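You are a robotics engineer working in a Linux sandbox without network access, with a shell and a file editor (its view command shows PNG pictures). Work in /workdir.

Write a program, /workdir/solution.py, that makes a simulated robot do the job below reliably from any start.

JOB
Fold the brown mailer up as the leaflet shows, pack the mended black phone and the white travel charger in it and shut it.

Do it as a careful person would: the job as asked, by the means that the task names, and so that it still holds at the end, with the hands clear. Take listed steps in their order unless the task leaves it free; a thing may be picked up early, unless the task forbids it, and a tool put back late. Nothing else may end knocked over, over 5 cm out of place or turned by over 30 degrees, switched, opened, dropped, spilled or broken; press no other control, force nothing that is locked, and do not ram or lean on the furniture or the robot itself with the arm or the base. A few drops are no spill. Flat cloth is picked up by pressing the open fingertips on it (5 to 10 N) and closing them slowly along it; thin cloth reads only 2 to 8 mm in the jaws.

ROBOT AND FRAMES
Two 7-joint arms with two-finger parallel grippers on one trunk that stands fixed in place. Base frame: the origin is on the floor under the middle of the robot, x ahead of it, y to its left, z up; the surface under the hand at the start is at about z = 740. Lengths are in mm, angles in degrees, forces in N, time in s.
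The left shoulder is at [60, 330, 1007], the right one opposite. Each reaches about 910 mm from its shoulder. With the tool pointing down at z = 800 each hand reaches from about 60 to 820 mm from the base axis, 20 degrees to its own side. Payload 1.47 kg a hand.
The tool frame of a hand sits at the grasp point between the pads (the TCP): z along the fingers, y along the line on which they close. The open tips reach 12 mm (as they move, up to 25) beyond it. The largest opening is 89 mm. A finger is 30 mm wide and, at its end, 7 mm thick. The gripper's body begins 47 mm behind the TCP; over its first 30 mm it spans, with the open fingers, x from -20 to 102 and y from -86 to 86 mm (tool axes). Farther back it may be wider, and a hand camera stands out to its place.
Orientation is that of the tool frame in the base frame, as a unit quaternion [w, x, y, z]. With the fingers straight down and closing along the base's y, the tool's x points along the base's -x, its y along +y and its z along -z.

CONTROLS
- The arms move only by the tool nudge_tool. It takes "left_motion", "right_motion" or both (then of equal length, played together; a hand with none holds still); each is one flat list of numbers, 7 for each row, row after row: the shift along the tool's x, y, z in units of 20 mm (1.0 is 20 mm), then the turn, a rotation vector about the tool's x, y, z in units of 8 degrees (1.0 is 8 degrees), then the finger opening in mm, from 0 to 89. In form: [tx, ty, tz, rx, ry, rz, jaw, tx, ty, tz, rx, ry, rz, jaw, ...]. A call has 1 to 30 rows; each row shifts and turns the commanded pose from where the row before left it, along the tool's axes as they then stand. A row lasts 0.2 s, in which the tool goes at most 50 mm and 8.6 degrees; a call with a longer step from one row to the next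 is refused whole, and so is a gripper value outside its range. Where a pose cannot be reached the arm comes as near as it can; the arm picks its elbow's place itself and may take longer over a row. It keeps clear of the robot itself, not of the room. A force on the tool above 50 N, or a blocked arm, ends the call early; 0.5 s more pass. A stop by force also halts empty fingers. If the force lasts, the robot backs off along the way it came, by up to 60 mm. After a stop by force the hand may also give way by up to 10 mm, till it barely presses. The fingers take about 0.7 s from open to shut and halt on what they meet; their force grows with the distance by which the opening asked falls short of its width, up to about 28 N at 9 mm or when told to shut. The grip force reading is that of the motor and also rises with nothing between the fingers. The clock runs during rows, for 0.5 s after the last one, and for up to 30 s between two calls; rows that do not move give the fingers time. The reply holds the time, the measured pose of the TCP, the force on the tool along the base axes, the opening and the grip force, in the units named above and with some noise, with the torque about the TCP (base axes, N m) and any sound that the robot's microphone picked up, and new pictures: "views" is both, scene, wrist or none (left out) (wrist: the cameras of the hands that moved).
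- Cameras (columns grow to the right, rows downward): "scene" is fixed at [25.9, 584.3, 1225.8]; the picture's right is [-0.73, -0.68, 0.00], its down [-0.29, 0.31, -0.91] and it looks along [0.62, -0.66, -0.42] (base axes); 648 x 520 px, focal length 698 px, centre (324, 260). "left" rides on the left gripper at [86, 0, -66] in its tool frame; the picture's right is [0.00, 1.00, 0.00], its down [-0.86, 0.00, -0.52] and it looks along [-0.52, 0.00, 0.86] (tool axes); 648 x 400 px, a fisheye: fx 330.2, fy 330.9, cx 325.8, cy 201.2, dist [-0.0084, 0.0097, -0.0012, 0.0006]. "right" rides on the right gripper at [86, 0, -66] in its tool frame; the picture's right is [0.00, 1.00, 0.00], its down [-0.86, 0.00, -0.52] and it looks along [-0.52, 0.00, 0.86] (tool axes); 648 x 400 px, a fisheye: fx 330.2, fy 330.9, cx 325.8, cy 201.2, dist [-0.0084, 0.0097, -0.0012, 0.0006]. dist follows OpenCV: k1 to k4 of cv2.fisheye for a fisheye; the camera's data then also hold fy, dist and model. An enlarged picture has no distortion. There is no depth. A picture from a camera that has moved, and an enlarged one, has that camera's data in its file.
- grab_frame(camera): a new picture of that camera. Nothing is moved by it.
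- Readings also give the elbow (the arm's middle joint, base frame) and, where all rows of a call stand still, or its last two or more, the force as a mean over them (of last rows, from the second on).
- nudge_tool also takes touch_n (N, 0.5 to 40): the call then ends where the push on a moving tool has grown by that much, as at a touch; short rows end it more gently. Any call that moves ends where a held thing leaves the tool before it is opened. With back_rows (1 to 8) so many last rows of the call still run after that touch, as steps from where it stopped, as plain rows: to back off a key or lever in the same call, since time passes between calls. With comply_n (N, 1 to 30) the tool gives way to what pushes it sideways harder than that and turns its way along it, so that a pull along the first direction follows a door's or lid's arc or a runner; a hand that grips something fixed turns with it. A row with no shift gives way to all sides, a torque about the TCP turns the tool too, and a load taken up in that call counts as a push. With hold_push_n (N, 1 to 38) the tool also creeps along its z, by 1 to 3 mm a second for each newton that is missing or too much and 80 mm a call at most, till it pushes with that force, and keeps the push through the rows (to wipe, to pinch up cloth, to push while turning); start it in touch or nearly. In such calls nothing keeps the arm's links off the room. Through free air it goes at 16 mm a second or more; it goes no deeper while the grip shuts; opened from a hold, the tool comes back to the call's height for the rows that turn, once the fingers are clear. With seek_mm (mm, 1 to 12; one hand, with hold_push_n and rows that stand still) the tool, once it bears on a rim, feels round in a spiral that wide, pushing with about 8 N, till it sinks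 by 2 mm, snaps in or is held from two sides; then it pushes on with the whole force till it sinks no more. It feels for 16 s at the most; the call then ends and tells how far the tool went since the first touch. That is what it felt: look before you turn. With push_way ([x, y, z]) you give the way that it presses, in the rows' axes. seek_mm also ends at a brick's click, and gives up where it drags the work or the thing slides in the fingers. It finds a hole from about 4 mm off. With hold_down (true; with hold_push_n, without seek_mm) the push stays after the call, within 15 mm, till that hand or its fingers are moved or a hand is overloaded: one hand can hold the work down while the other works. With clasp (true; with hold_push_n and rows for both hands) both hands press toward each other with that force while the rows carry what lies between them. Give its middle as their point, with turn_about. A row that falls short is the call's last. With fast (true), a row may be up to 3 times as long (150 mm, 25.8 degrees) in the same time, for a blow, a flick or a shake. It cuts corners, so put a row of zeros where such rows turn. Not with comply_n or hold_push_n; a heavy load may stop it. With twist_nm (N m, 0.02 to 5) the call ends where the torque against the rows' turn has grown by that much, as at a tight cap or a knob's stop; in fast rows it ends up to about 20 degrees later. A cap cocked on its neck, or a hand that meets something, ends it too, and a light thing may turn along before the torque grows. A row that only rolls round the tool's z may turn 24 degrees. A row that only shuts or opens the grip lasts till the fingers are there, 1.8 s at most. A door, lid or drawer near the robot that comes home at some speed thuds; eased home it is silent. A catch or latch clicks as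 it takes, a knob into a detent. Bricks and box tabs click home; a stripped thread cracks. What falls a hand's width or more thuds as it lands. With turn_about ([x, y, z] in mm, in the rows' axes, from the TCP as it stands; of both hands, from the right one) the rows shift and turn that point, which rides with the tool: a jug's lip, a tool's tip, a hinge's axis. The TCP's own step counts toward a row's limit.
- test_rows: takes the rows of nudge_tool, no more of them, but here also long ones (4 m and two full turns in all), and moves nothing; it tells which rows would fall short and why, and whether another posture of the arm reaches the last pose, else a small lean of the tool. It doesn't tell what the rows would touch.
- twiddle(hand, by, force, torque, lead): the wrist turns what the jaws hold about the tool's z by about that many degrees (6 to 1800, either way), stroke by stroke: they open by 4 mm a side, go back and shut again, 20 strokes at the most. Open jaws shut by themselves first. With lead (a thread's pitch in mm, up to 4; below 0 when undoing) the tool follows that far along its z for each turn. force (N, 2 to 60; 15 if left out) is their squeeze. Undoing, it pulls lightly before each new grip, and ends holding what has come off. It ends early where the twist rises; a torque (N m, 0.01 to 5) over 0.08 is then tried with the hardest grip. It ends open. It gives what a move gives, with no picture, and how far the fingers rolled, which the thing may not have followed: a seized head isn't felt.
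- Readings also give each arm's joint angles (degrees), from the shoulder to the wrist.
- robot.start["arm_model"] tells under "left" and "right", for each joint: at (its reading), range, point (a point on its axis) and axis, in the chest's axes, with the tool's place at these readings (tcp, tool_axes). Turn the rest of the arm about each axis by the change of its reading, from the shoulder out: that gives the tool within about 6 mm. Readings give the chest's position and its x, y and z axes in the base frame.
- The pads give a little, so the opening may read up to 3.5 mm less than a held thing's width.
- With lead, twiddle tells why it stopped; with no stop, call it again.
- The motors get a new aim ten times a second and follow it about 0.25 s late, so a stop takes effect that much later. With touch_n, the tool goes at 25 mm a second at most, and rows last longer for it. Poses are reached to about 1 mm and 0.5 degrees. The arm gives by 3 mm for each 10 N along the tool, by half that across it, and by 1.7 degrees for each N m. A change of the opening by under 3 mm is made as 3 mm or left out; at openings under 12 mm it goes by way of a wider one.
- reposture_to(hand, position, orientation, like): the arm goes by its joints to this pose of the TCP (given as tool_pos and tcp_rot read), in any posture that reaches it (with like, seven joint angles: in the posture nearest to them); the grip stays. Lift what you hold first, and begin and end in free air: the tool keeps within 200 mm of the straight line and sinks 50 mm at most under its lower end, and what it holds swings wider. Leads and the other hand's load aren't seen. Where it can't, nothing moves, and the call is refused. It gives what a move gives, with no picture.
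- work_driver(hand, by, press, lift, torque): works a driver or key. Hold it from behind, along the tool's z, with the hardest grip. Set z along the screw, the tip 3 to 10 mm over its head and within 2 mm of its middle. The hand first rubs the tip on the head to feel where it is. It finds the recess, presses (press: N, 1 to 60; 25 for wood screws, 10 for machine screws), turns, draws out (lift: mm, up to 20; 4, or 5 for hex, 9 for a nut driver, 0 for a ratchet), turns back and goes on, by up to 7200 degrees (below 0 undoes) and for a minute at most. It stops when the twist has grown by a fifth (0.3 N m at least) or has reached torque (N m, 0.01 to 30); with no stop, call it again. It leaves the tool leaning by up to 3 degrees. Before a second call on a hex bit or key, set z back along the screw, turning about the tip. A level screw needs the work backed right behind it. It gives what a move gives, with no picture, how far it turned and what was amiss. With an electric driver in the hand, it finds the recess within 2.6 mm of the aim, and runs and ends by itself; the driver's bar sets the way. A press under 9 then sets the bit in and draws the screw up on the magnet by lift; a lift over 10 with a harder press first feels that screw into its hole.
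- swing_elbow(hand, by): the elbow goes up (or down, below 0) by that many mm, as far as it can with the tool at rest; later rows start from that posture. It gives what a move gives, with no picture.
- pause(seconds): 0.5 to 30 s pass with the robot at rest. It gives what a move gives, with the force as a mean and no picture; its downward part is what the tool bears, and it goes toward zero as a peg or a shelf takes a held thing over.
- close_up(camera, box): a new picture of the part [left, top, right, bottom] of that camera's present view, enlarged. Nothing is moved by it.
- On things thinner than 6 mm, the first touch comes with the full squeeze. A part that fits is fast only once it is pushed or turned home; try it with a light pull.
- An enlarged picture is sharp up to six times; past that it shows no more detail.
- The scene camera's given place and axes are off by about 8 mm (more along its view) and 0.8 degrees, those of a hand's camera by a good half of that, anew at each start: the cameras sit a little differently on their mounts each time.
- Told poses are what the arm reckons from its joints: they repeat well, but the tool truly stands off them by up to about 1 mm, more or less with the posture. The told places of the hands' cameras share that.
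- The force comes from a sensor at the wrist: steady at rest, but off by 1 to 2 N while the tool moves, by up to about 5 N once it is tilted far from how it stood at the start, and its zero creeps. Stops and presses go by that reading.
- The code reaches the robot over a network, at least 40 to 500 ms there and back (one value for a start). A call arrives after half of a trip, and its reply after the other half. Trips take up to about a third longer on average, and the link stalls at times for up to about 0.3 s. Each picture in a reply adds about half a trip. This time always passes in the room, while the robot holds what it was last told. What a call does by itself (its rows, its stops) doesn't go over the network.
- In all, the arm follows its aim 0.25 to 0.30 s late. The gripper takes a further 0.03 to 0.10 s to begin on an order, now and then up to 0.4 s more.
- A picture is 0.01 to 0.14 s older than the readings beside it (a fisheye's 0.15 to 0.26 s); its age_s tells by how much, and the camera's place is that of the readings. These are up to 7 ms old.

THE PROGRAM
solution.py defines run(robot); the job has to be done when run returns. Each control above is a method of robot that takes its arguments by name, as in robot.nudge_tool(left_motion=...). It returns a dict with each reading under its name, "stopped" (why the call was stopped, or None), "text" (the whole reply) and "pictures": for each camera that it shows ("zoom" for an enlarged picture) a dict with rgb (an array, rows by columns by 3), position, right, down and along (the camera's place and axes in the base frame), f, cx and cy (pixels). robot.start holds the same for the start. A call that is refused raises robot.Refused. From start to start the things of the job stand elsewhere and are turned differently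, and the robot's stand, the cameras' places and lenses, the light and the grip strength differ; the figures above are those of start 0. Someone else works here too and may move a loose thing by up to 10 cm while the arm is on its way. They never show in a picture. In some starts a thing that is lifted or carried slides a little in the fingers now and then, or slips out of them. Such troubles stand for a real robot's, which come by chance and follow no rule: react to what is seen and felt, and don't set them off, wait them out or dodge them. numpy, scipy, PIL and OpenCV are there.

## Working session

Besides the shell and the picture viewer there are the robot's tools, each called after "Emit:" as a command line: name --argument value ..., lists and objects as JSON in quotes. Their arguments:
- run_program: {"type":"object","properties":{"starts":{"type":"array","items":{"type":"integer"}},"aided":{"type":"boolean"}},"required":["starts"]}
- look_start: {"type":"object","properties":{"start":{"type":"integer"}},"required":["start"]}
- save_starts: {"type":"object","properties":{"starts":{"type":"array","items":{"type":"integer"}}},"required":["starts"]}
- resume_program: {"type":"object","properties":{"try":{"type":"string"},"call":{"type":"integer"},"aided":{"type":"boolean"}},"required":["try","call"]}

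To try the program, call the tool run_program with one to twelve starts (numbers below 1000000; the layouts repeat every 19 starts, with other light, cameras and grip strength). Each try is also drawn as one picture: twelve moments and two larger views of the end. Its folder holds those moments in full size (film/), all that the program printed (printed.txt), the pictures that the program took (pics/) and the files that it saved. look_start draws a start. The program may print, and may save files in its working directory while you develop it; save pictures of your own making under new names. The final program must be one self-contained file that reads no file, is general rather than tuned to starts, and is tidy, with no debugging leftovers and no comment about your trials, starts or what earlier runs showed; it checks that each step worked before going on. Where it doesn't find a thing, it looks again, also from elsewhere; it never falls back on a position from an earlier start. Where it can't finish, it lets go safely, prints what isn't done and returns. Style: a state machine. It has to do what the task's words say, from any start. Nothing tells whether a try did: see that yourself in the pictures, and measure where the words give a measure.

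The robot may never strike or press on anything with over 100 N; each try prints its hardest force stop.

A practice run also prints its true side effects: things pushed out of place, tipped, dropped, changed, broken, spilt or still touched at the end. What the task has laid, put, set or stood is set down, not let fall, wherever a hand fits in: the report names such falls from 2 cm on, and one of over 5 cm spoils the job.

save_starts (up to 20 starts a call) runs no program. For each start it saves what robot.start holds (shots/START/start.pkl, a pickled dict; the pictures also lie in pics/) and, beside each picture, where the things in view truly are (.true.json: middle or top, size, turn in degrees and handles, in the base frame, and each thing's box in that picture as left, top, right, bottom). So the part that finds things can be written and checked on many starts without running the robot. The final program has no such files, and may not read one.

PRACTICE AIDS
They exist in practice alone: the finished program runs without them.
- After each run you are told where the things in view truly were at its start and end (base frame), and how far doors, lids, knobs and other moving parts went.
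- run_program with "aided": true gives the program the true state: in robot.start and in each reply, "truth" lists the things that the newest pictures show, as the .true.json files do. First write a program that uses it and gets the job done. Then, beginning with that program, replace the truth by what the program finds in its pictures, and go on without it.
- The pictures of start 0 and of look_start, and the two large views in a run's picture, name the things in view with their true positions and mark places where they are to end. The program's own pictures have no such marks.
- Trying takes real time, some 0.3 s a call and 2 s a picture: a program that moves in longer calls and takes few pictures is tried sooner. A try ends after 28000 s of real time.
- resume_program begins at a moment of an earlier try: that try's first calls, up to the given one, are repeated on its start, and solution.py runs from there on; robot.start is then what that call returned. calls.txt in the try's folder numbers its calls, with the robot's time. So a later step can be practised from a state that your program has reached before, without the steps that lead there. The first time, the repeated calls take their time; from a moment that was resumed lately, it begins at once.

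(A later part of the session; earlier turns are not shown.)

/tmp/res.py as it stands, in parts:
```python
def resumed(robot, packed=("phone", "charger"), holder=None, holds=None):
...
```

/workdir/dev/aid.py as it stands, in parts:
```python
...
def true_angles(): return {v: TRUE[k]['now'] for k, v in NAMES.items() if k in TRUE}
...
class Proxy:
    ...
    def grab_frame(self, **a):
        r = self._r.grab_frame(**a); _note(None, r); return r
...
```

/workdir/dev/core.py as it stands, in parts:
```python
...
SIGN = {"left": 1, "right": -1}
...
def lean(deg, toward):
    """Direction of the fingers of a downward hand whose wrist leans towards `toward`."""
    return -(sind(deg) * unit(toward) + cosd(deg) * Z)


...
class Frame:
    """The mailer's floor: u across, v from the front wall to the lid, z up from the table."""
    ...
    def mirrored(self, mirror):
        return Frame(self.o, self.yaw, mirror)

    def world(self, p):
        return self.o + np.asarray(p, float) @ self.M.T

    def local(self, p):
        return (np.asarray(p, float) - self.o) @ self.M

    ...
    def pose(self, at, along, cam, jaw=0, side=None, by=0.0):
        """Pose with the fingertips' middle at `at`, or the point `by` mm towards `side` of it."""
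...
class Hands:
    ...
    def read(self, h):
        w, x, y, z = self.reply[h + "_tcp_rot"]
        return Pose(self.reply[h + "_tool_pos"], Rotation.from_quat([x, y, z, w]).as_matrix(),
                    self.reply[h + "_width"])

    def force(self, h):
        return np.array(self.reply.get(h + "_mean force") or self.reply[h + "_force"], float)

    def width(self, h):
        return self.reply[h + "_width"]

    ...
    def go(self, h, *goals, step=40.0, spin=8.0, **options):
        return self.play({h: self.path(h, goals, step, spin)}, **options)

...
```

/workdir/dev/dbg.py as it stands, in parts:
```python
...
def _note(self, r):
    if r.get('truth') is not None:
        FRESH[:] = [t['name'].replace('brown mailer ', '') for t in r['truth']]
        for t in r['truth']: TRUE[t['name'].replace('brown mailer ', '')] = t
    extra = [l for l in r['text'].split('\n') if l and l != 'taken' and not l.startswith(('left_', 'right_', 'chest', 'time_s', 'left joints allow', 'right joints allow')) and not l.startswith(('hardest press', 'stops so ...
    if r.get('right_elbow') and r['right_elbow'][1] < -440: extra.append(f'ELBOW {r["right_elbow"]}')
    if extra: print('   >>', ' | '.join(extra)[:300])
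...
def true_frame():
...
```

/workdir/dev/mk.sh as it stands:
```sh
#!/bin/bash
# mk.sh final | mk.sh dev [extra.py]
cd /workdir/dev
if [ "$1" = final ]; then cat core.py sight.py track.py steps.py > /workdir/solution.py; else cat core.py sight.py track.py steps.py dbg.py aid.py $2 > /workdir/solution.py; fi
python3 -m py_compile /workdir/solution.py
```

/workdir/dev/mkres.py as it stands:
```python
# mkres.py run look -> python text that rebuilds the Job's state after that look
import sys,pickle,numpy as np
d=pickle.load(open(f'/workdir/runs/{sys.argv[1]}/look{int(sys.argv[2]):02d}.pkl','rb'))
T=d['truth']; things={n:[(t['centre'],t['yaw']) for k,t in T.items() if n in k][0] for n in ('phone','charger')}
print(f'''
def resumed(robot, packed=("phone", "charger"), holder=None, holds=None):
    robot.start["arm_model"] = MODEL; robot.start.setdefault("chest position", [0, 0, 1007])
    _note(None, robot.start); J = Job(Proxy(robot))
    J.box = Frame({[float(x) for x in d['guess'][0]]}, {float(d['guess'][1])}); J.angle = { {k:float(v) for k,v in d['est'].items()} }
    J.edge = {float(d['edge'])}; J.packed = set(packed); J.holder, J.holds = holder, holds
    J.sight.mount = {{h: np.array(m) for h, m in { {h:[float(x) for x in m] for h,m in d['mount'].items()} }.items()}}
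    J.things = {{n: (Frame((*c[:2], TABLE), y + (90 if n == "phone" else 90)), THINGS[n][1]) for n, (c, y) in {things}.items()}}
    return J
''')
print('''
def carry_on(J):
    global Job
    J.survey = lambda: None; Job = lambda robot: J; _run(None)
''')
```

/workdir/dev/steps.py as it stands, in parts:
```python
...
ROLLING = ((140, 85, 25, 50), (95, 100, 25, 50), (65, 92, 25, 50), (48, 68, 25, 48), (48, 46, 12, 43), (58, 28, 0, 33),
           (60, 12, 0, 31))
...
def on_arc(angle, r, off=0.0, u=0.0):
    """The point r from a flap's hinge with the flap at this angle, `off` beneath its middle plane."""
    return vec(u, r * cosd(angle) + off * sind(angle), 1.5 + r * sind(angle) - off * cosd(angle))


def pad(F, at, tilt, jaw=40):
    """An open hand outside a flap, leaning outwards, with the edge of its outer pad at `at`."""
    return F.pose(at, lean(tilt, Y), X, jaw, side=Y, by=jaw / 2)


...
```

Emit:
run_program --starts '[31,55,22,24,34,32]' --aided true

```text
start 31: the program ran to its end; ended at 718 s after 359 calls; force stops 0; side effects: none; picture: runs/050_start31/film.png
truly, at the start (base frame, mm): brown mailer middle [464.0, 143.0, 741.0], turned -74.0 degrees; mended black phone middle [466.0, -193.0, 748.0], turned 63.0 degrees; brown mailer inside top [468.0, 144.0, 743.0], turned -74.0 degrees; white travel charger middle [508.0, 418.0, 751.0], turned 81.0 degrees; brown mailer right inner wall middle [516.0, -35.0, 741.0], turned to -0.0 degrees (shut 90.0, open 0.0); brown mailer right wall top middle [507.0, -4.0, 741.0], turned to -0.0 degrees (shut 90.0, open 0.0); brown mailer right front ear middle [417.0, 17.0, 741.0], turned to -0.0 degrees (shut 90.0, open 0.0); brown mailer right outer wall middle [497.0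, 29.0, 741.0], turned to -0.0 degrees (shut 90.0, open 0.0); brown mailer left front ear middle [357.0, 224.0, 741.0], turned to -0.0 degrees (shut 90.0, open 0.0); brown mailer left outer wall middle [431.0, 257.0, 741.0], turned to -0.0 degrees (shut 90.0, open 0.0); brown mailer left wall top middle [422.0, 290.0, 741.0], turned to -0.0 degrees (shut 90.0, open 0.0); brown mailer left inner wall middle [413.0, 322.0, 741.0], turned to -0.0 degrees (shut 90.0, open 0.0); brown mailer left back ear middle [512.0, 269.0, 741.0], turned to 0.0 degrees (shut 90.0, open 0.0); brown mailer front wall middle [386.0, 120.0, 741.0], turned to 0.0 degrees (shut 90.0, open 0.0); brown mailer right back ear middle [572.0, 62.0, 741.0], turned to 0.0 degrees (shut 90.0, open 0.0); brown mailer back wall middle [543.0, 166.0, 741.0], turned to -0.0 degrees (shut 90.0, open 0.0)
truly, at the end (base frame, mm): brown mailer right wall top middle [478.0, 119.0, 803.0], turned to 90.4 degrees (shut 90.0, open 0.0); brown mailer left wall top middle [471.0, -52.0, 803.0], turned to 88.8 degrees (shut 90.0, open 0.0); brown mailer right lid wing middle [477.0, 111.0, 778.0], turned to 89.8 degrees (shut 90.0, open 0.0); brown mailer left lid wing middle [470.0, -41.0, 778.0], turned to 94.9 degrees (shut 90.0, open 0.0); brown mailer right outer wall middle [478.0, 122.0, 772.0], turned to 89.5 degrees (shut 90.0, open 0.0); brown mailer left outer wall middle [471.0, -55.0, 772.0], turned to 89.5 degrees (shut 90.0, open 0.0); brown mailer right inner wall middle [478.0, 115.0, 773.0], turned to 88.9 degrees (shut 90.0, open 0.0); brown mailer left inner wall middle [471.0, -48.0, 773.0], turned to 90.5 degrees (shut 90.0, open 0.0); brown mailer lid middle [474.0, 34.0, 800.0], turned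 to 91.1 degrees (shut 90.0, open 0.0); brown mailer front wall middle [526.0, 31.0, 772.0], turned to 89.2 degrees (shut 90.0, open 0.0); brown mailer tuck flap middle [523.0, 32.0, 771.0], turned to 88.4 degrees (shut 90.0, open 0.0); brown mailer back wall middle [424.0, 36.0, 772.0], turned to 91.2 degrees (shut 90.0, open 0.0); mailer leaflet middle [874.0, -18.0, 873.0], turned -104.0 degrees
truly, parts that move: brown mailer right inner wall turns from 90 (shut) to 0 (open) degrees: -0 at the start, -0 to 108.6 on the way, 88.9 at the end; brown mailer right wall top turns from 90 (shut) to 0 (open) degrees: -0 at the start, -0 to 98.9 on the way, 90.4 at the end; brown mailer right front ear turns from 90 (shut) to 0 (open) degrees: -0 at the start, -10.4 to 152.7 on the way, 89.4 at the end; brown mailer right outer wall turns from 90 (shut) to 0 (open) degrees: -0 at the start, -0 to 90.4 on the way, 89.5 at the end; brown mailer left front ear turns from 90 (shut) to 0 (open) degrees: -0 at the start, -10.4 to 154 on the way, 89.4 at the end; brown mailer left outer wall turns from 90 (shut) to 0 (open) degrees: -0 at the start, -0 to 89.9 on the way, 89.5 at the end; brown mailer left wall top turns from 90 (shut) to 0 (open) degrees: -0 at the start, -0.5 to 98.2 on the way, 88.8 at the end; brown mailer left inner wall turns from 90 (shut) to 0 (open) degrees: -0 at the start, -0.1 to 108.9 on the way, 90.5 at the end
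   edge 297 [464.6 143.1] 286 [array([ 465., -192.]), array([519., 414.])]
0 survey: 
23 clear_area: L2q20
50 turn_blank: L3q20
86 raise_tuck: L4q17 tuck=27
115 back_wall: L5q16 back=89 lid=-12 lbe=-29 rbe=-30
158 front_wall: L6q15 moved[ 0. 10.] front=81 lfe=2 rfe=2
226 place_box: L7q15 | L8q17
260 right_ears: L9q15 rbe=88 rfe=88
304 left_ears: L10q14 | L11q18 | L12q16 lbe=88 lfe=88
   >> heard: click
377 left_wall: L13q11 lw=89
   >> heard: click
424 right_wall: L14q13 | L15q15 | L16q12 rw=90
493 pack_phone: L17q12 | L19q12 | L20q12
540 pack_charger: L22q14 | L23q11
574 right_wing: L24q13 | L25q13 rw=95
605 tuck_flap: L26q12 tuck=90
630 left_wing: L27q10 | L28q11 | L29q11 lw=90
674 shut_lid: L30q9 | L31q6 lid=92 tuck=109(88)
The mailer is folded, packed and shut.

start 55: the program ran to its end; ended at 930 s after 427 calls; force stops 0; side effects: none; picture: runs/050_start55/film.png
truly, at the start (base frame, mm): brown mailer middle [567.0, 75.0, 741.0], turned -144.0 degrees; mended black phone middle [704.0, -238.0, 748.0], turned 140.0 degrees; brown mailer inside top [569.0, 72.0, 743.0], turned -144.0 degrees; white travel charger middle [652.0, 436.0, 751.0], turned 131.0 degrees; brown mailer front wall middle [519.0, 141.0, 741.0], turned to 0.0 degrees (shut 90.0, open 0.0); brown mailer left front ear middle [607.0, 203.0, 741.0], turned to -0.0 degrees (shut 90.0, open 0.0); brown mailer right front ear middle [432.0, 77.0, 741.0], turned to -0.0 degrees (shut 90.0, open 0.0); brown mailer left outer wall middle [663.0, 145.0, 741.0], turned to -0.0 degrees (shut 90.0, open 0.0); brown mailer right inner wall middle [416.0, -34.0, 741.0], turned to -0.0 degrees (shut 90.0, open 0.0); brown mailer right back ear middle [527.0, -53.0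, 741.0], turned to 0.0 degrees (shut 90.0, open 0.0); brown mailer right wall top middle [443.0, -15.0, 741.0], turned to -0.0 degrees (shut 90.0, open 0.0); brown mailer left wall top middle [691.0, 165.0, 741.0], turned to -0.0 degrees (shut 90.0, open 0.0); brown mailer right lid wing middle [582.0, -115.0, 741.0], turned to 0.0 degrees (shut 90.0, open 0.0); brown mailer right outer wall middle [470.0, 5.0, 741.0], turned to -0.0 degrees (shut 90.0, open 0.0); brown mailer left inner wall middle [717.0, 184.0, 741.0], turned to -0.0 degrees (shut 90.0, open 0.0); brown mailer back wall middle [615.0, 8.0, 741.0], turned to -0.0 degrees (shut 90.0, open 0.0)
truly, at the end (base frame, mm): brown mailer right wall top middle [481.0, 115.0, 803.0], turned to 88.2 degrees (shut 90.0, open 0.0); brown mailer left wall top middle [478.0, -55.0, 802.0], turned to 91.3 degrees (shut 90.0, open 0.0); brown mailer right lid wing middle [480.0, 107.0, 779.0], turned to 91.1 degrees (shut 90.0, open 0.0); brown mailer left lid wing middle [478.0, -45.0, 779.0], turned to 95.5 degrees (shut 90.0, open 0.0); brown mailer right outer wall middle [481.0, 119.0, 772.0], turned to 89.5 degrees (shut 90.0, open 0.0); brown mailer left outer wall middle [478.0, -58.0, 772.0], turned to 89.5 degrees (shut 90.0, open 0.0); brown mailer right inner wall middle [481.0, 112.0, 773.0], turned to 91.1 degrees (shut 90.0, open 0.0); brown mailer left inner wall middle [478.0, -51.0, 773.0], turned to 88.0 degrees (shut 90.0, open 0.0); brown mailer lid middle [480.0, 30.0, 801.0], turned to 90.3 degrees (shut 90.0, open 0.0); brown mailer tuck flap middle [529.0, 29.0, 773.0], turned to 89.3 degrees (shut 90.0, open 0.0); brown mailer front wall middle [532.0, 29.0, 772.0], turned to 89.2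 degrees (shut 90.0, open 0.0); brown mailer back wall middle [429.0, 31.0, 772.0], turned to 91.2 degrees (shut 90.0, open 0.0)
truly, parts that move: brown mailer front wall turns from 90 (shut) to 0 (open) degrees: 0 at the start, 0 to 151 on the way, 89.2 at the end; brown mailer left front ear turns from 90 (shut) to 0 (open) degrees: -0 at the start, -44.8 to 153.7 on the way, 89.4 at the end; brown mailer right front ear turns from 90 (shut) to 0 (open) degrees: -0 at the start, -44.8 to 153.4 on the way, 89.4 at the end; brown mailer left outer wall turns from 90 (shut) to 0 (open) degrees: -0 at the start, -0 to 90.1 on the way, 89.5 at the end; brown mailer right inner wall turns from 90 (shut) to 0 (open) degrees: -0 at the start, -0.1 to 109.4 on the way, 91.1 at the end; brown mailer right back ear turns from 90 (shut) to 0 (open) degrees: 0 at the start, -47 to 150.7 on the way, 89.5 at the end; brown mailer right wall top turns from 90 (shut) to 0 (open) degrees: -0 at the start, -0.7 to 94.1 on the way, 88.2 at the end; brown mailer left wall top turns from 90 (shut) to 0 (open) degrees: -0 at the start, -0.8 to 98.9 on the way, 91.3 at the end
   edge 396 [567.7  74.7] 216 [array([ 702., -237.]), array([660., 438.])]
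0 survey: 
26 drag_blank: L1q-5/20 moved[-47.  11.]
46 drag_blank: L2q9 ERR-6,1,-0.8 moved[-20.  10.] rfe=-13(0)
65 turn_blank: L3q18
109 raise_tuck: L4q8 tuck=33(28)
143 back_wall: L5q12 back=90 lid=-14(-10) lbe=-25 rbe=-25 tuck=33(22)
[264] TROUBLE | l tip[-16.7  16.5  10. ] F[-3.4  3.9 21. ] w0.0 | r tip[ -26.8 -112.3   34.3] F[-0.5 -0.  -0.3] w40.0
191 front_wall: 
front_wall: the flap's edge slips off the finger
264 recover: L6q13 moved[-2.  6.] front=1 lfe=-1 rfe=2 tuck=33(22)
275 front_wall: L7q12 front=89 lfe=-23 rfe=-25 tuck=33(22)
347 place_box: L8q15 tuck=33(22) | L9q12
385 right_ears: L10q11 rbe=86 rfe=88
434 left_ears: L11q14 tuck=33(22) | L12q15 | L13q13 lbe=87 lfe=89
   >> heard: click
514 left_wall: L14q10 lw=90
   >> heard: click
567 right_wall: L15q9 tuck=33(22) | L16q11 | L17q10 rw=90
   >> stopped in row 8 (right hand): the held thing left the tool; the commanded pose is now the measured one
[673] TROUBLE | l tip[151.1 -56.2 223.8] F[ 0.7  1.  -0.8] w14.0 | r tip[-260.9 -168.9   19. ] F[-0.4  0.3 -0.5] w0.0
643 pack_phone: L18q9 tuck=33(22)
pack_phone: stopped in row 8 (right hand): the held thing left the tool; the commanded pose is now the measured one
673 recover: L20q9 tuck=33(22)
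677 pack_phone: L23q10 tuck=33(22) | L24q9 tuck=33(22)
729 pack_charger: L26q10 tuck=33(22) | L27q9 tuck=33(22)
771 right_wing: L28q9 tuck=33(22) | L29q9 rw=96 tuck=33(22)
807 tuck_flap: L30q8 tuck=91
834 left_wing: L31q8 | L32q9 | L33q10 lw=92
883 shut_lid: L34q9 | L35q8 lid=92 tuck=90
The mailer is folded, packed and shut.

start 22: the program ran to its end; ended at 757 s after 377 calls; force stops 1, the hardest at 53 N; side effects: none; picture: runs/050_start22/film.png
truly, at the start (base frame, mm): brown mailer middle [461.0, 10.0, 741.0], turned -76.0 degrees; mended black phone middle [552.0, -265.0, 748.0], turned -81.0 degrees; brown mailer inside top [465.0, 11.0, 743.0], turned -76.0 degrees; white travel charger middle [516.0, 263.0, 751.0], turned -153.0 degrees; brown mailer right front ear middle [408.0, -113.0, 741.0], turned to -0.0 degrees (shut 90.0, open 0.0); brown mailer right inner wall middle [505.0, -170.0, 741.0], turned to -0.0 degrees (shut 90.0, open 0.0); brown mailer left inner wall middle [417.0, 191.0, 741.0], turned to -0.0 degrees (shut 90.0, open 0.0); brown mailer right wall top middle [497.0, -138.0, 741.0], turned to -0.0 degrees (shut 90.0, open 0.0); brown mailer left wall top middle [425.0, 159.0, 741.0], turned to -0.0 degrees (shut 90.0, open 0.0); brown mailer right outer wall middle [489.0, -105.0, 741.0], turned to -0.0 degrees (shut 90.0, open 0.0); brown mailer left outer wall middle [433.0, 126.0, 741.0], turned to -0.0 degrees (shut 90.0, open 0.0); brown mailer left back ear middle [514.0, 134.0, 741.0], turned to 0.0 degrees (shut 90.0, open 0.0); brown mailer left lid wing middle [595.0, 145.0, 741.0], turned to 0.0 degrees (shut 90.0, open 0.0); brown mailer left front ear middle [357.0, 96.0, 741.0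], turned to -0.0 degrees (shut 90.0, open 0.0); brown mailer right back ear middle [564.0, -75.0, 741.0], turned to 0.0 degrees (shut 90.0, open 0.0); brown mailer front wall middle [381.0, -9.0, 741.0], turned to 0.0 degrees (shut 90.0, open 0.0)
truly, at the end (base frame, mm): brown mailer middle [470.0, 31.0, 741.0], turned 91.0 degrees; mended black phone middle [573.0, -306.0, 748.0], turned -80.0 degrees; brown mailer inside top [466.0, 31.0, 743.0], turned 91.0 degrees; white travel charger middle [516.0, 371.0, 751.0], turned -153.0 degrees; brown mailer left lid wing middle [411.0, -70.0, 852.0], turned to 1.1 degrees (shut 90.0, open 0.0); brown mailer right lid wing middle [406.0, 129.0, 852.0], turned to 0.5 degrees (shut 90.0, open 0.0); brown mailer left inner wall middle [473.0, -80.0, 809.0], turned to 70.6 degrees (shut 90.0, open 0.0); brown mailer tuck flap middle [403.0, 30.0, 927.0], turned to 21.7 degrees (shut 90.0, open 0.0); brown mailer right wall top middle [468.0, 116.0, 802.0], turned to 93.5 degrees (shut 90.0, open 0.0); brown mailer left wall top middle [473.0, -102.0, 788.0], turned to 25.8 degrees (shut 90.0, open 0.0); brown mailer left front ear middle [501.0, -54.0, 771.0], turned to 88.8 degrees (shut 90.0, open 0.0); brown mailer right outer wall middle [468.0, 120.0, 772.0], turned to 89.6 degrees (shut 90.0, open 0.0); brown mailer right inner wall middle [468.0, 112.0, 772.0], turned to 85.8 degrees (shut 90.0, open 0.0); brown mailer lid middle [408.0, 30.0, 851.0], turned to -10.9 degrees (shut 90.0, open 0.0); brown mailer left outer wall middle [473.0, -79.0, 763.0], turned to 44.7 degrees (shut 90.0, open 0.0); brown mailer left back ear middle [443.0, -56.0, 771.0], turned to 85.7 degrees (shut 90.0, open 0.0)
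truly, parts that move: brown mailer right front ear turns from 90 (shut) to 0 (open) degrees: -0 at the start, -26.4 to 152.5 on the way, 89.4 at the end; brown mailer right inner wall turns from 90 (shut) to 0 (open) degrees: -0 at the start, -0 to 108.3 on the way, 85.8 at the end; brown mailer left inner wall turns from 90 (shut) to 0 (open) degrees: -0 at the start, -0 to 136.2 on the way, 70.6 at the end; brown mailer right wall top turns from 90 (shut) to 0 (open) degrees: -0 at the start, -0 to 99 on the way, 93.5 at the end; brown mailer left wall top turns from 90 (shut) to 0 (open) degrees: -0 at the start, -0.7 to 58.1 on the way, 25.8 at the end; brown mailer right outer wall turns from 90 (shut) to 0 (open) degrees: -0 at the start, -0 to 90.4 on the way, 89.6 at the end; brown mailer left outer wall turns from 90 (shut) to 0 (open) degrees: -0 at the start, -0 to 90.5 on the way, 44.7 at the end; brown mailer left back ear turns from 90 (shut) to 0 (open) degrees: 0 at the start, -56.8 to 150.1 on the way, 85.7 at the end
   >> ELBOW [80.0, -452.9, 1276.9]
   >> ELBOW [80.0, -452.9, 1276.9]
   >> ELBOW [80.0, -452.9, 1276.9]
   edge 249 [460.6   9.4] 284 [array([ 552., -264.]), array([510., 270.])]
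0 survey: 
24 clear_area: L2q19
45 clear_area: L4q19
71 turn_blank: L5q20
107 raise_tuck: L6q15 tuck=27
138 back_wall: L7q15 back=90 lid=-11 lbe=-31 rbe=-30
[250] TROUBLE | l tip[-18.4  16.8   9.2] F[-3.1  4.6 21.2] w0.0 | r tip[ -25.8 -112.8   34.8] F[-0.1 -0.3 -0.1] w40.1
184 front_wall: 
front_wall: the flap's edge slips off the finger
250 recover: L8q16 moved[-3.  6.] front=0 lfe=1 rfe=-0
262 front_wall: L9q16 front=86 lfe=-12 rfe=-12
332 place_box: L10q16 | L11q20
369 right_ears: L12q15 rbe=90 rfe=89
417 left_ears: L13q14 | L14q10 | L15q13 lbe=88 lfe=87
   >> heard: click
490 left_wall: L16q11 lw=90
   >> stopped in row 25 (right hand): the force on the tool passed its limit at 53 N (the readings are from after the stop); the commanded pose is now the measured one
[616] TROUBLE | l tip[  1.3 -54.9  28.5] F[-2.4  1.4  2.8] w3.1 | r tip[-53.8  -5.6  53.2] F[-0.8 -1.1  4.2] w32.9
539 right_wall: L17q11 | L18q15
right_wall: stopped in row 25 (right hand): the force on the tool passed its limit at 53 N (the readings are from after the stop); the commanded pose is now the measured one
616 recover: L19q9 rw=46 rr=0(26) rl=0(71)
[647] TROUBLE | l tip[ -0.7 -51.8  27.5] F[-0.  -0.2 -0.1] w2.9 | r tip[-150.   -58.   225.2] F[-0.5 -0.4  0. ] w14.4
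627 right_wall: L20q7 rr=0(26) rl=0(71) | L21q3 rl=0(71)
right_wall: the mailer cannot be made out
647 recover: L22q8 rr=0(26) rl=0(71)
[682] TROUBLE | l tip[ -0.  -51.1  27.6] F[-0.5  0.  -0.5] w2.9 | r tip[-151.4  -57.8  224.7] F[-0.8 -0.3  0.1] w14.4
659 right_wall: L23q6/6 rr=0(26) rl=0(71) | L24q2 rl=0(71)
right_wall: the mailer cannot be made out
682 recover: L25q9 rr=0(26) rl=0(71)
[711] TROUBLE | l tip[ -0.7 -52.7  27.5] F[-0.2 -0.3  0. ] w2.9 | r tip[-151.2  -57.7  225.2] F[-0.8 -0.1  0.3] w14.4
693 right_wall: L26q6 rr=0(26) rl=0(71) | L27q3 rl=0(71)
right_wall: the mailer cannot be made out
711 recover: L28q8 rr=0(26) rl=0(71)
[745] TROUBLE | l tip[ -0.2 -52.1  26.8] F[-0.4  0.  -0.1] w2.9 | r tip[-151.1  -57.4  225.2] F[-0.8 -0.1  0.4] w14.4
722 right_wall: L29q6/6 rr=0(26) rl=0(71) | L30q4 rl=0(71)
right_wall: the mailer cannot be made out
745 recover: L31q9 rr=0(26) rl=0(71)
Not done: right wall, and the steps after it.

start 24: the program ran to its end; ended at 799 s after 365 calls; force stops 0; side effects: none; picture: runs/050_start24/film.png
truly, at the start (base frame, mm): brown mailer middle [556.0, -27.0, 741.0], turned -67.0 degrees; mended black phone middle [556.0, -278.0, 748.0], turned -129.0 degrees; brown mailer inside top [560.0, -26.0, 743.0], turned -67.0 degrees; white travel charger middle [595.0, 367.0, 751.0], turned 70.0 degrees; brown mailer left inner wall middle [485.0, 144.0, 741.0], turned to -0.0 degrees (shut 90.0, open 0.0); brown mailer left wall top middle [498.0, 114.0, 741.0], turned to -0.0 degrees (shut 90.0, open 0.0); brown mailer left outer wall middle [511.0, 82.0, 741.0], turned to -0.0 degrees (shut 90.0, open 0.0); brown mailer left front ear middle [441.0, 41.0, 741.0], turned to -0.0 degrees (shut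 90.0, open 0.0); brown mailer left back ear middle [589.0, 103.0, 741.0], turned to 0.0 degrees (shut 90.0, open 0.0); brown mailer right front ear middle [524.0, -158.0, 741.0], turned to -0.0 degrees (shut 90.0, open 0.0); brown mailer front wall middle [481.0, -59.0, 741.0], turned to 0.0 degrees (shut 90.0, open 0.0); brown mailer right outer wall middle [602.0, -137.0, 741.0], turned to -0.0 degrees (shut 90.0, open 0.0); brown mailer left lid wing middle [668.0, 127.0, 741.0], turned to 0.0 degrees (shut 90.0, open 0.0); brown mailer right wall top middle [615.0, -168.0, 741.0], turned to -0.0 degrees (shut 90.0, open 0.0); brown mailer right inner wall middle [628.0, -199.0, 741.0], turned to -0.0 degrees (shut 90.0, open 0.0); brown mailer back wall middle [632.0, 4.0, 741.0], turned to -0.0 degrees (shut 90.0, open 0.0)
truly, at the end (base frame, mm): brown mailer right wall top middle [473.0, 120.0, 802.0], turned to 90.7 degrees (shut 90.0, open 0.0); brown mailer left wall top middle [470.0, -51.0, 802.0], turned to 90.9 degrees (shut 90.0, open 0.0); brown mailer right lid wing middle [471.0, 111.0, 778.0], turned to 90.0 degrees (shut 90.0, open 0.0); brown mailer left lid wing middle [469.0, -42.0, 778.0], turned to 92.3 degrees (shut 90.0, open 0.0); brown mailer right outer wall middle [473.0, 123.0, 772.0], turned to 89.5 degrees (shut 90.0, open 0.0); brown mailer left outer wall middle [470.0, -54.0, 772.0], turned to 89.5 degrees (shut 90.0, open 0.0); brown mailer left inner wall middle [470.0, -47.0, 773.0], turned to 88.4 degrees (shut 90.0, open 0.0); brown mailer right inner wall middle [473.0, 116.0, 773.0], turned to 88.6 degrees (shut 90.0, open 0.0); brown mailer lid middle [471.0, 34.0, 801.0], turned to 90.9 degrees (shut 90.0, open 0.0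); brown mailer front wall middle [523.0, 34.0, 772.0], turned to 89.2 degrees (shut 90.0, open 0.0); brown mailer tuck flap middle [520.0, 34.0, 772.0], turned to 88.7 degrees (shut 90.0, open 0.0); brown mailer back wall middle [421.0, 35.0, 772.0], turned to 91.2 degrees (shut 90.0, open 0.0); mailer leaflet middle [916.0, -6.0, 873.0], turned -94.0 degrees
truly, parts that move: brown mailer left inner wall turns from 90 (shut) to 0 (open) degrees: -0 at the start, -0 to 108.5 on the way, 88.4 at the end; brown mailer left wall top turns from 90 (shut) to 0 (open) degrees: -0 at the start, -0 to 98.9 on the way, 90.9 at the end; brown mailer left outer wall turns from 90 (shut) to 0 (open) degrees: -0 at the start, -0 to 90.1 on the way, 89.5 at the end; brown mailer left front ear turns from 90 (shut) to 0 (open) degrees: -0 at the start, -0.9 to 154.4 on the way, 89.4 at the end; brown mailer left back ear turns from 90 (shut) to 0 (open) degrees: 0 at the start, -50.8 to 149.1 on the way, 89.5 at the end; brown mailer right front ear turns from 90 (shut) to 0 (open) degrees: -0 at the start, -0.9 to 153 on the way, 89.4 at the end; brown mailer front wall turns from 90 (shut) to 0 (open) degrees: 0 at the start, 0 to 134.7 on the way, 89.2 at the end; brown mailer right outer wall turns from 90 (shut) to 0 (open) degrees: -0 at the start, -0 to 90.2 on the way, 89.5 at the end
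   >> ELBOW [84.0, -442.1, 1282.1]
   >> ELBOW [84.0, -442.1, 1282.1]
   >> ELBOW [84.0, -442.1, 1282.1]
   edge 348 [556.7 -27.1] 292 [array([ 555., -276.]), array([603., 363.])]
0 survey: 
26 clear_area: L2q20
54 drag_blank: L3q-4/19 moved[-54.   4.]
73 turn_blank: L4q18 moved[-8.  0.]
112 raise_tuck: L5q18 tuck=27
143 back_wall: L6q15 back=90 lid=-12 lbe=-28 rbe=-27
190 front_wall: L7q15 moved[ 0. 13.] front=79 lfe=0 rfe=0
263 place_box: L8q17 | L9q14
300 right_ears: L10q16 rbe=86 rfe=88
348 left_ears: L11q14 | L12q18 | L13q16 lbe=89 lfe=87
   >> heard: click
425 left_wall: L14q11 lw=90
   >> stopped in row 23 (right hand): the held thing left the tool; the commanded pose is now the measured one
   >> heard: click
475 right_wall: L15q14 | L16q17 | L17q13 rw=90
552 pack_phone: L18q13 | L20q11 | L21q12
604 pack_charger: L23q15 | L24q12
643 right_wing: L25q14 | L26q14 rw=92
678 tuck_flap: L27q15 tuck=91
705 left_wing: L28q10 | L29q9 | L30q10 lw=92
752 shut_lid: L31q11 | L32q7 lid=92 tuck=108(89)
The mailer is folded, packed and shut.

start 34: the program ran to its end; ended at 979 s after 409 calls; force stops 0; side effects: none; picture: runs/050_start34/film.png
truly, at the start (base frame, mm): brown mailer middle [554.0, 80.0, 741.0], turned -106.0 degrees; mended black phone middle [534.0, -312.0, 748.0], turned 64.0 degrees; brown mailer inside top [558.0, 79.0, 743.0], turned -106.0 degrees; white travel charger middle [645.0, 345.0, 751.0], turned -6.0 degrees; brown mailer right inner wall middle [504.0, -99.0, 741.0], turned to -0.0 degrees (shut 90.0, open 0.0); brown mailer right wall top middle [513.0, -67.0, 741.0], turned to -0.0 degrees (shut 90.0, open 0.0); brown mailer right outer wall middle [522.0, -34.0, 741.0], turned to -0.0 degrees (shut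 90.0, open 0.0); brown mailer right front ear middle [448.0, -1.0, 741.0], turned to -0.0 degrees (shut 90.0, open 0.0); brown mailer right back ear middle [603.0, -45.0, 741.0], turned to 0.0 degrees (shut 90.0, open 0.0); brown mailer left front ear middle [506.0, 206.0, 741.0], turned to -0.0 degrees (shut 90.0, open 0.0); brown mailer front wall middle [476.0, 102.0, 741.0], turned to 0.0 degrees (shut 90.0, open 0.0); brown mailer left outer wall middle [587.0, 195.0, 741.0], turned to -0.0 degrees (shut 90.0, open 0.0); brown mailer left wall top middle [596.0, 227.0, 741.0], turned to -0.0 degrees (shut 90.0, open 0.0); brown mailer right lid wing middle [684.0, -60.0, 741.0], turned to 0.0 degrees (shut 90.0, open 0.0); brown mailer left inner wall middle [605.0, 259.0, 741.0], turned to -0.0 degrees (shut 90.0, open 0.0); brown mailer back wall middle [634.0, 58.0, 741.0], turned to -0.0 degrees (shut 90.0, open 0.0)
truly, at the end (base frame, mm): brown mailer right wall top middle [478.0, 115.0, 803.0], turned to 89.7 degrees (shut 90.0, open 0.0); brown mailer left wall top middle [479.0, -55.0, 802.0], turned to 91.1 degrees (shut 90.0, open 0.0); brown mailer right lid wing middle [477.0, 107.0, 778.0], turned to 90.9 degrees (shut 90.0, open 0.0); brown mailer left lid wing middle [478.0, -45.0, 778.0], turned to 95.4 degrees (shut 90.0, open 0.0); brown mailer right outer wall middle [478.0, 118.0, 772.0], turned to 89.5 degrees (shut 90.0, open 0.0); brown mailer left outer wall middle [479.0, -59.0, 772.0], turned to 89.5 degrees (shut 90.0, open 0.0); brown mailer right inner wall middle [478.0, 111.0, 773.0], turned to 89.7 degrees (shut 90.0, open 0.0); brown mailer left inner wall middle [479.0, -51.0, 773.0], turned to 88.2 degrees (shut 90.0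, open 0.0); brown mailer lid middle [479.0, 30.0, 801.0], turned to 91.0 degrees (shut 90.0, open 0.0); brown mailer front wall middle [531.0, 30.0, 772.0], turned to 89.2 degrees (shut 90.0, open 0.0); brown mailer tuck flap middle [528.0, 30.0, 772.0], turned to 88.6 degrees (shut 90.0, open 0.0); brown mailer back wall middle [428.0, 30.0, 772.0], turned to 91.2 degrees (shut 90.0, open 0.0); mailer leaflet middle [906.0, -75.0, 873.0], turned -110.0 degrees
truly, parts that move: brown mailer right inner wall turns from 90 (shut) to 0 (open) degrees: -0 at the start, -0 to 109.9 on the way, 89.7 at the end; brown mailer right wall top turns from 90 (shut) to 0 (open) degrees: -0 at the start, -0 to 98.2 on the way, 89.7 at the end; brown mailer right outer wall turns from 90 (shut) to 0 (open) degrees: -0 at the start, -0 to 90.4 on the way, 89.5 at the end; brown mailer right front ear turns from 90 (shut) to 0 (open) degrees: -0 at the start, -32.1 to 155.7 on the way, 89.4 at the end; brown mailer right back ear turns from 90 (shut) to 0 (open) degrees: 0 at the start, -51.8 to 150.4 on the way, 89.5 at the end; brown mailer left front ear turns from 90 (shut) to 0 (open) degrees: -0 at the start, -32.1 to 153.7 on the way, 89.4 at the end; brown mailer front wall turns from 90 (shut) to 0 (open) degrees: 0 at the start, 0 to 147.9 on the way, 89.2 at the end; brown mailer left outer wall turns from 90 (shut) to 0 (open) degrees: -0 at the start, -0 to 89.9 on the way, 89.5 at the end
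   edge 354 [556.3  79.6] 254 [array([ 534., -309.]), array([645., 333.])]
0 survey: 
29 clear_area: L2q20
61 turn_blank: L3q19 moved[-6.  1.]
107 raise_tuck: L4q15 tuck=32
144 back_wall: L5q15 back=90 lid=-13 lbe=-27 rbe=-28
[281] TROUBLE | l tip[-16.8  14.9  10.1] F[-2.9  4.  22.1] w0.0 | r tip[ -25.4 -112.3   35.1] F[-0.2 -0.   0.3] w40.1
196 front_wall: 
front_wall: the flap's edge slips off the finger
281 recover: L6q16 moved[-3.  7.] front=1 lfe=-1 rfe=-3
293 front_wall: L7q14 front=87 lfe=-16 rfe=-16
373 place_box: L8q18 | L9q14
415 right_ears: L10q15 rbe=88 rfe=88
470 left_ears: L11q15 | L12q17 | L13q17 lbe=87 lfe=91
   >> heard: click
557 left_wall: L14q13 lw=90
   >> heard: click
614 right_wall: L15q12 | L16q17 | L17q12 rw=90
697 pack_phone: L18q13 ERR-0,-3,-0.2 | L20q13 | L21q12
756 pack_charger: L23q12 ERR-0,-3,-0.1 | L24q12 ERR-0,-3,0.1
799 right_wing: L25q13 | L26q13 rw=94
839 tuck_flap: L27q13 tuck=92
869 left_wing: L28q11 | L29q12 | L30q13 lw=91
922 shut_lid: L31q11 ERR-0,-3,0.0 | L32q8 ERR-0,-4,0.1 lid=92 tuck=107(89)
The mailer is folded, packed and shut.

start 32: the program ran to its end; ended at 883 s after 447 calls; force stops 0; side effects: none; picture: runs/050_start32/film.png
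truly, at the start (base frame, mm): brown mailer middle [561.0, 35.0, 741.0], turned -54.0 degrees; mended black phone middle [539.0, -347.0, 748.0], turned 18.0 degrees; brown mailer inside top [564.0, 38.0, 743.0], turned -54.0 degrees; white travel charger middle [627.0, 337.0, 751.0], turned -92.0 degrees; brown mailer left inner wall middle [451.0, 185.0, 741.0], turned to -0.0 degrees (shut 90.0, open 0.0); brown mailer left wall top middle [470.0, 159.0, 741.0], turned to -0.0 degrees (shut 90.0, open 0.0); brown mailer left outer wall middle [490.0, 131.0, 741.0], turned to -0.0 degrees (shut 90.0, open 0.0); brown mailer left back ear middle [562.0, 170.0, 741.0], turned to 0.0 degrees (shut 90.0, open 0.0); brown mailer left lid wing middle [633.0, 211.0, 741.0], turned to 0.0 degrees (shut 90.0, open 0.0); brown mailer left front ear middle [432.0, 74.0, 741.0], turned to -0.0 degrees (shut 90.0, open 0.0); brown mailer right front ear middle [559.0, -99.0, 741.0], turned to -0.0 degrees (shut 90.0, open 0.0); brown mailer back wall middle [627.0, 84.0, 741.0], turned to -0.0 degrees (shut 90.0, open 0.0); brown mailer front wall middle [495.0, -13.0, 741.0], turned to 0.0 degrees (shut 90.0, open 0.0); brown mailer lid middle [692.0, 131.0, 741.0], turned to -0.0 degrees (shut 90.0, open 0.0); brown mailer right outer wall middle [631.0, -61.0, 741.0], turned to -0.0 degrees (shut 90.0, open 0.0); brown mailer right wall top middle [651.0, -88.0, 741.0], turned to -0.0 degrees (shut 90.0, open 0.0)
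truly, at the end (base frame, mm): brown mailer middle [479.0, 30.0, 741.0], turned 91.0 degrees; brown mailer left wall top middle [481.0, -55.0, 803.0], turned to 89.9 degrees (shut 90.0, open 0.0); brown mailer right wall top middle [477.0, 116.0, 803.0], turned to 90.3 degrees (shut 90.0, open 0.0); brown mailer left lid wing middle [479.0, -45.0, 778.0], turned to 94.6 degrees (shut 90.0, open 0.0); brown mailer right lid wing middle [476.0, 107.0, 778.0], turned to 90.1 degrees (shut 90.0, open 0.0); brown mailer left outer wall middle [481.0, -58.0, 772.0], turned to 89.5 degrees (shut 90.0, open 0.0); brown mailer right outer wall middle [477.0, 119.0, 772.0], turned to 89.5 degrees (shut 90.0, open 0.0); brown mailer left inner wall middle [481.0, -51.0, 773.0], turned to 89.4 degrees (shut 90.0, open 0.0); brown mailer right inner wall middle [477.0, 112.0, 773.0], turned to 89.0 degrees (shut 90.0, open 0.0); brown mailer lid middle [479.0, 30.0, 800.0], turned to 91.2 degrees (shut 90.0, open 0.0); brown mailer front wall middle [531.0, 32.0, 772.0], turned to 89.2 degrees (shut 90.0, open 0.0); brown mailer tuck flap middle [528.0, 32.0, 771.0], turned to 88.4 degrees (shut 90.0, open 0.0); brown mailer back wall middle [428.0, 29.0, 772.0], turned to 91.2 degrees (shut 90.0, open 0.0)
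truly, parts that move: brown mailer left inner wall turns from 90 (shut) to 0 (open) degrees: -0 at the start, -0 to 109.3 on the way, 89.4 at the end; brown mailer left wall top turns from 90 (shut) to 0 (open) degrees: -0 at the start, -0.5 to 98.8 on the way, 89.9 at the end; brown mailer left outer wall turns from 90 (shut) to 0 (open) degrees: -0 at the start, -0 to 90 on the way, 89.5 at the end; brown mailer left back ear turns from 90 (shut) to 0 (open) degrees: 0 at the start, -54.6 to 152.7 on the way, 89.5 at the end; brown mailer left lid wing turns from 90 (shut) to 0 (open) degrees: 0 at the start, 0 to 165.4 on the way, 94.6 at the end; brown mailer left front ear turns from 90 (shut) to 0 (open) degrees: -0 at the start, -26.6 to 152.6 on the way, 89.4 at the end; brown mailer right front ear turns from 90 (shut) to 0 (open) degrees: -0 at the start, -26.6 to 153.7 on the way, 89.4 at the end; brown mailer back wall turns from 90 (shut) to 0 (open) degrees: -0 at the start, -0 to 153.8 on the way, 91.2 at the end
   edge 351 [560.6  35.4] 306 [array([ 540., -345.]), array([615., 336.])]
0 survey: 
23 clear_area: L2q20
50 clear_area: L4q19
70 drag_blank: L5q-3/20 moved[-37. -31.]
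87 drag_blank: L6q-4/20 moved[-39. -28.]
107 turn_blank: L7q19 moved[-6. -2.]
142 raise_tuck: L8q18 tuck=30
172 back_wall: L9q15 back=91 lid=-13 lbe=-30 rbe=-30
[282] TROUBLE | l tip[-17.1  16.4   9.5] F[-4.   4.4 22.4] w0.0 | r tip[ -26.  -111.8   36.4] F[-0.1  0.3  0.8] w40.0
216 front_wall: 
front_wall: the flap's edge slips off the finger
282 recover: L10q16 moved[-2.  6.] front=2 lfe=0 rfe=-1
292 front_wall: L11q16 front=86 lfe=-12 rfe=-12
373 place_box: L12q17 | L13q18
410 right_ears: L14q15 rbe=89 rfe=87
455 left_ears: L15q13 | L16q13 | L17q11 lbe=86 lfe=87
   >> heard: click
529 left_wall: L18q9 lw=90
   >> heard: click
576 right_wall: L19q11 | L20q16 | L21q15 rw=90
648 pack_phone: L22q13 | L24q12 | L25q12
699 pack_charger: L27q14 | L28q12
734 right_wing: L29q14 | L30q14 rw=95
768 tuck_flap: L31q13 tuck=90
793 left_wing: L32q10 | L33q8 | L34q9 lw=90
837 shut_lid: L35q11 | L36q7 moved[6. 1.] lid=92 tuck=107(88)
The mailer is folded, packed and shut.
```

```bash
cd /workdir/runs/050_start22 && awk '$2>535 && $2<632' calls.txt | tr '\n' ';'; ls film; cat /tmp/v1.py
```

```text
261 535.9 s nudge_tool;262 537.0 s nudge_tool;263 539.1 s nudge_tool;264 539.3 s grab_frame;265 543.0 s nudge_tool;266 545.2 s nudge_tool;267 548.3 s nudge_tool;268 551.6 s reposture_to;269 554.4 s reposture_to;270 555.8 s nudge_tool;271 556.0 s grab_frame;272 556.3 s grab_frame;273 560.8 s nudge_tool;274 562.5 s nudge_tool;275 563.8 s nudge_tool;276 565.3 s nudge_tool;277 565.5 s grab_frame;278 568.8 s nudge_tool;279 569.7 s nudge_tool;280 570.7 s nudge_tool;281 572.4 s nudge_tool;282 573.7 s nudge_tool;283 575.2 s nudge_tool;284 576.4 s nudge_tool;285 577.5 s nudge_tool;286 578.4 s nudge_tool;287 579.4 s nudge_tool;288 581.7 s nudge_tool;289 584.2 s nudge_tool;290 585.4 s nudge_tool;291 587.8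 s nudge_tool;292 591.2 s nudge_tool;293 594.8 s nudge_tool;294 600.1 s nudge_tool;295 603.2 s nudge_tool;296 604.3 s nudge_tool;297 605.6 s nudge_tool;298 606.7 s nudge_tool;299 608.9 s nudge_tool;300 610.1 s nudge_tool;301 615.9 s nudge_tool;302 616.8 s nudge_tool;303 618.1 s nudge_tool;304 620.3 s nudge_tool;305 622.6 s nudge_tool;306 625.2 s reposture_to;307 626.9 s nudge_tool;308 627.0 s grab_frame;309 627.3 s grab_frame;00_0s.png
01_31s.png
02_67s.png
03_95s.png
04_121s.png
05_180s.png
06_226s.png
07_317s.png
08_403s.png
09_500s.png
10_693s.png
11_757s.png
exec(open('/workdir/dev/load.py').read())
ims=[]
for a in sys.argv[1:]:
    run,i=a.split(':'); d=look(run,int(i))
    print(a,d['step'],{k:round(v) for k,v in d['angles'].items() if k in('back','front','lid','tuck','left wing','right wing')},len(d['V']))
    for v in d['V']:
        if 'dist' in v.data: ims.append(cv2.putText(bgr(v).copy(),a+v.hand[0],(5,20),0,.6,(0,0,255),2))
if len(ims)%2: ims.append(ims[0]*0)
cv2.imwrite('/tmp/m.png',np.vstack([np.hstack(ims[k:k+2]) for k in range(0,len(ims),2)]))
```

View /workdir/runs/050_start22/film.png

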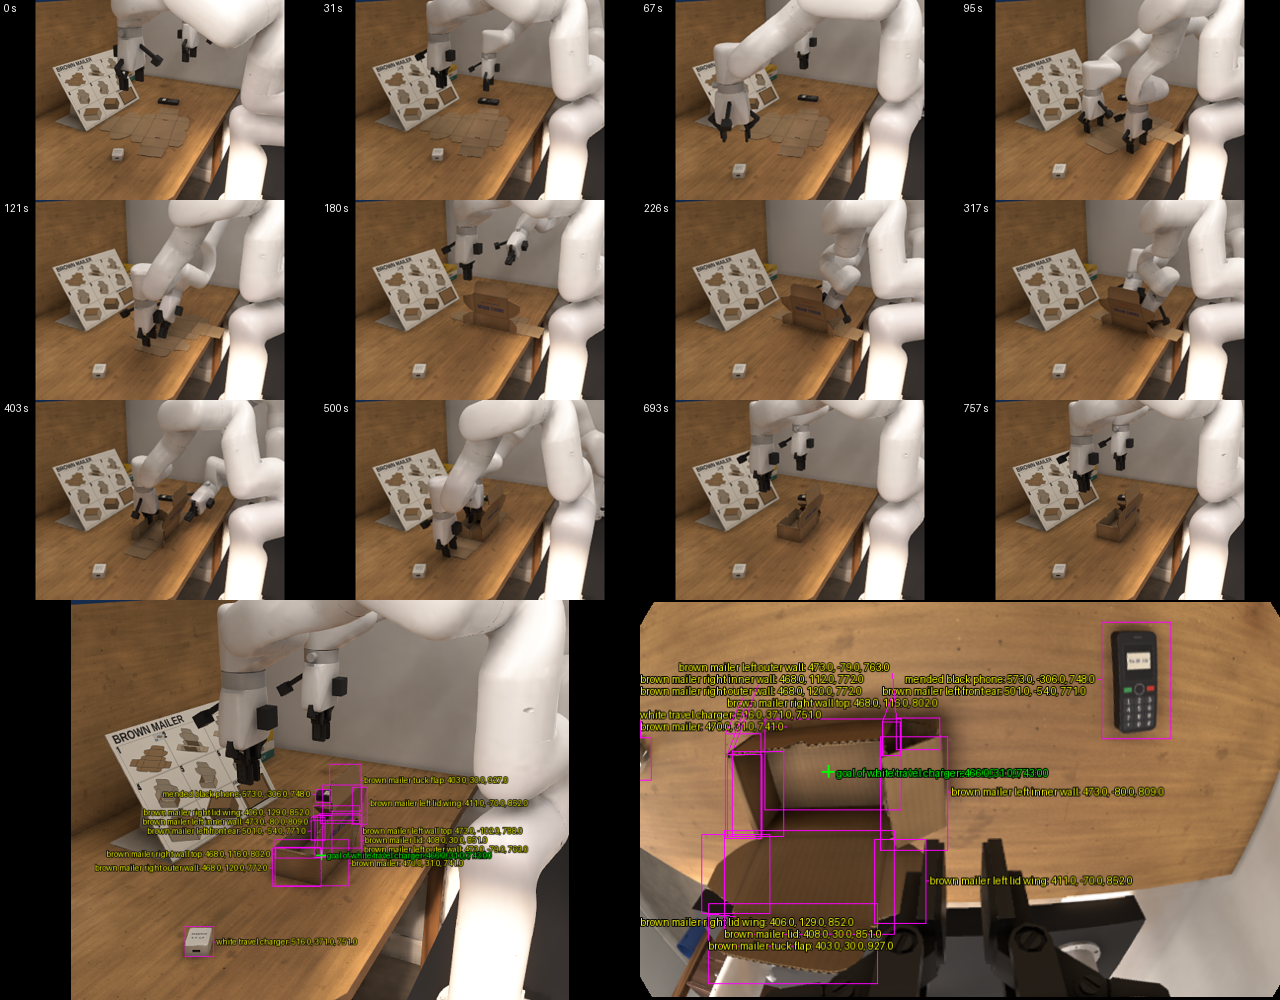

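```bash
cd /workdir/dev && python3 mkres.py 050_start22 18 > /tmp/res.py; cat > /tmp/x3.py <<'EOF'
def run(robot):
    J = resumed(robot, packed=(), holder='left', holds='wall'); self = J; J.H.aim['left'].jaw = 0
    H, B = self.H, self.box; h = 'right'; S = B.mirrored(-1)
    def show(tag):
        _note(None, robot.grab_frame(camera='left')); T = true_angles(); F = true_frame()
        print(tag, 'w', T['right wall'], 'r', T['right ridge'], 'l', T['right lining'], 'ears', T.get('right back ear'), T.get('right front ear'), 'bf', T.get('back'), T.get('front'), 'box', J.box.local(F.o)[:2], round(F.yaw - B.yaw, 1), 'tip', S.local(H.read('right').tip), 'F', H.force('right') @ S.M, H.width('right'))
    top, F = (Frame(S.world((u, 0, 0)), S.yaw - 90 * SIGN[h], SIGN[h]) for u in (153, 88.3))
    def at(v, z, tilt=30):
        return pad(F, (0, v, z), tilt)
    def inner(u, z, tilt, jaw):
        return S.pose((u, 0, z), lean(tilt, X), -Y, jaw, side=-X, by=jaw / 2)
    H.aim[h].jaw = 40
    show('start')
    H.go(h, at(150, 6), at(120, 6), step=12); show('under')
    arc = [at(*on_arc(a, np.interp(a, (5, 60), (120, 108)), 1.5)[1:]) for a in range(10, 111, 10)]
    H.go(h, *arc[:6], step=20); show('60')
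    H.go(h, *arc[6:], step=20); show('110')
    H.go(h, at(0, 110), at(60, 125), at(110, 125, 25), step=20); show('back')
    H.go(h, inner(185, 110, 25, 50), inner(180, 72, 25, 50), step=20); show('down')
    for row in ROLLING:
        H.go(h, inner(*row), step=10); show(row)
EOF
cat /tmp/res.py /tmp/x3.py > /tmp/extra.py; ./mk.sh dev /tmp/extra.py
```

```text
(no output)
```

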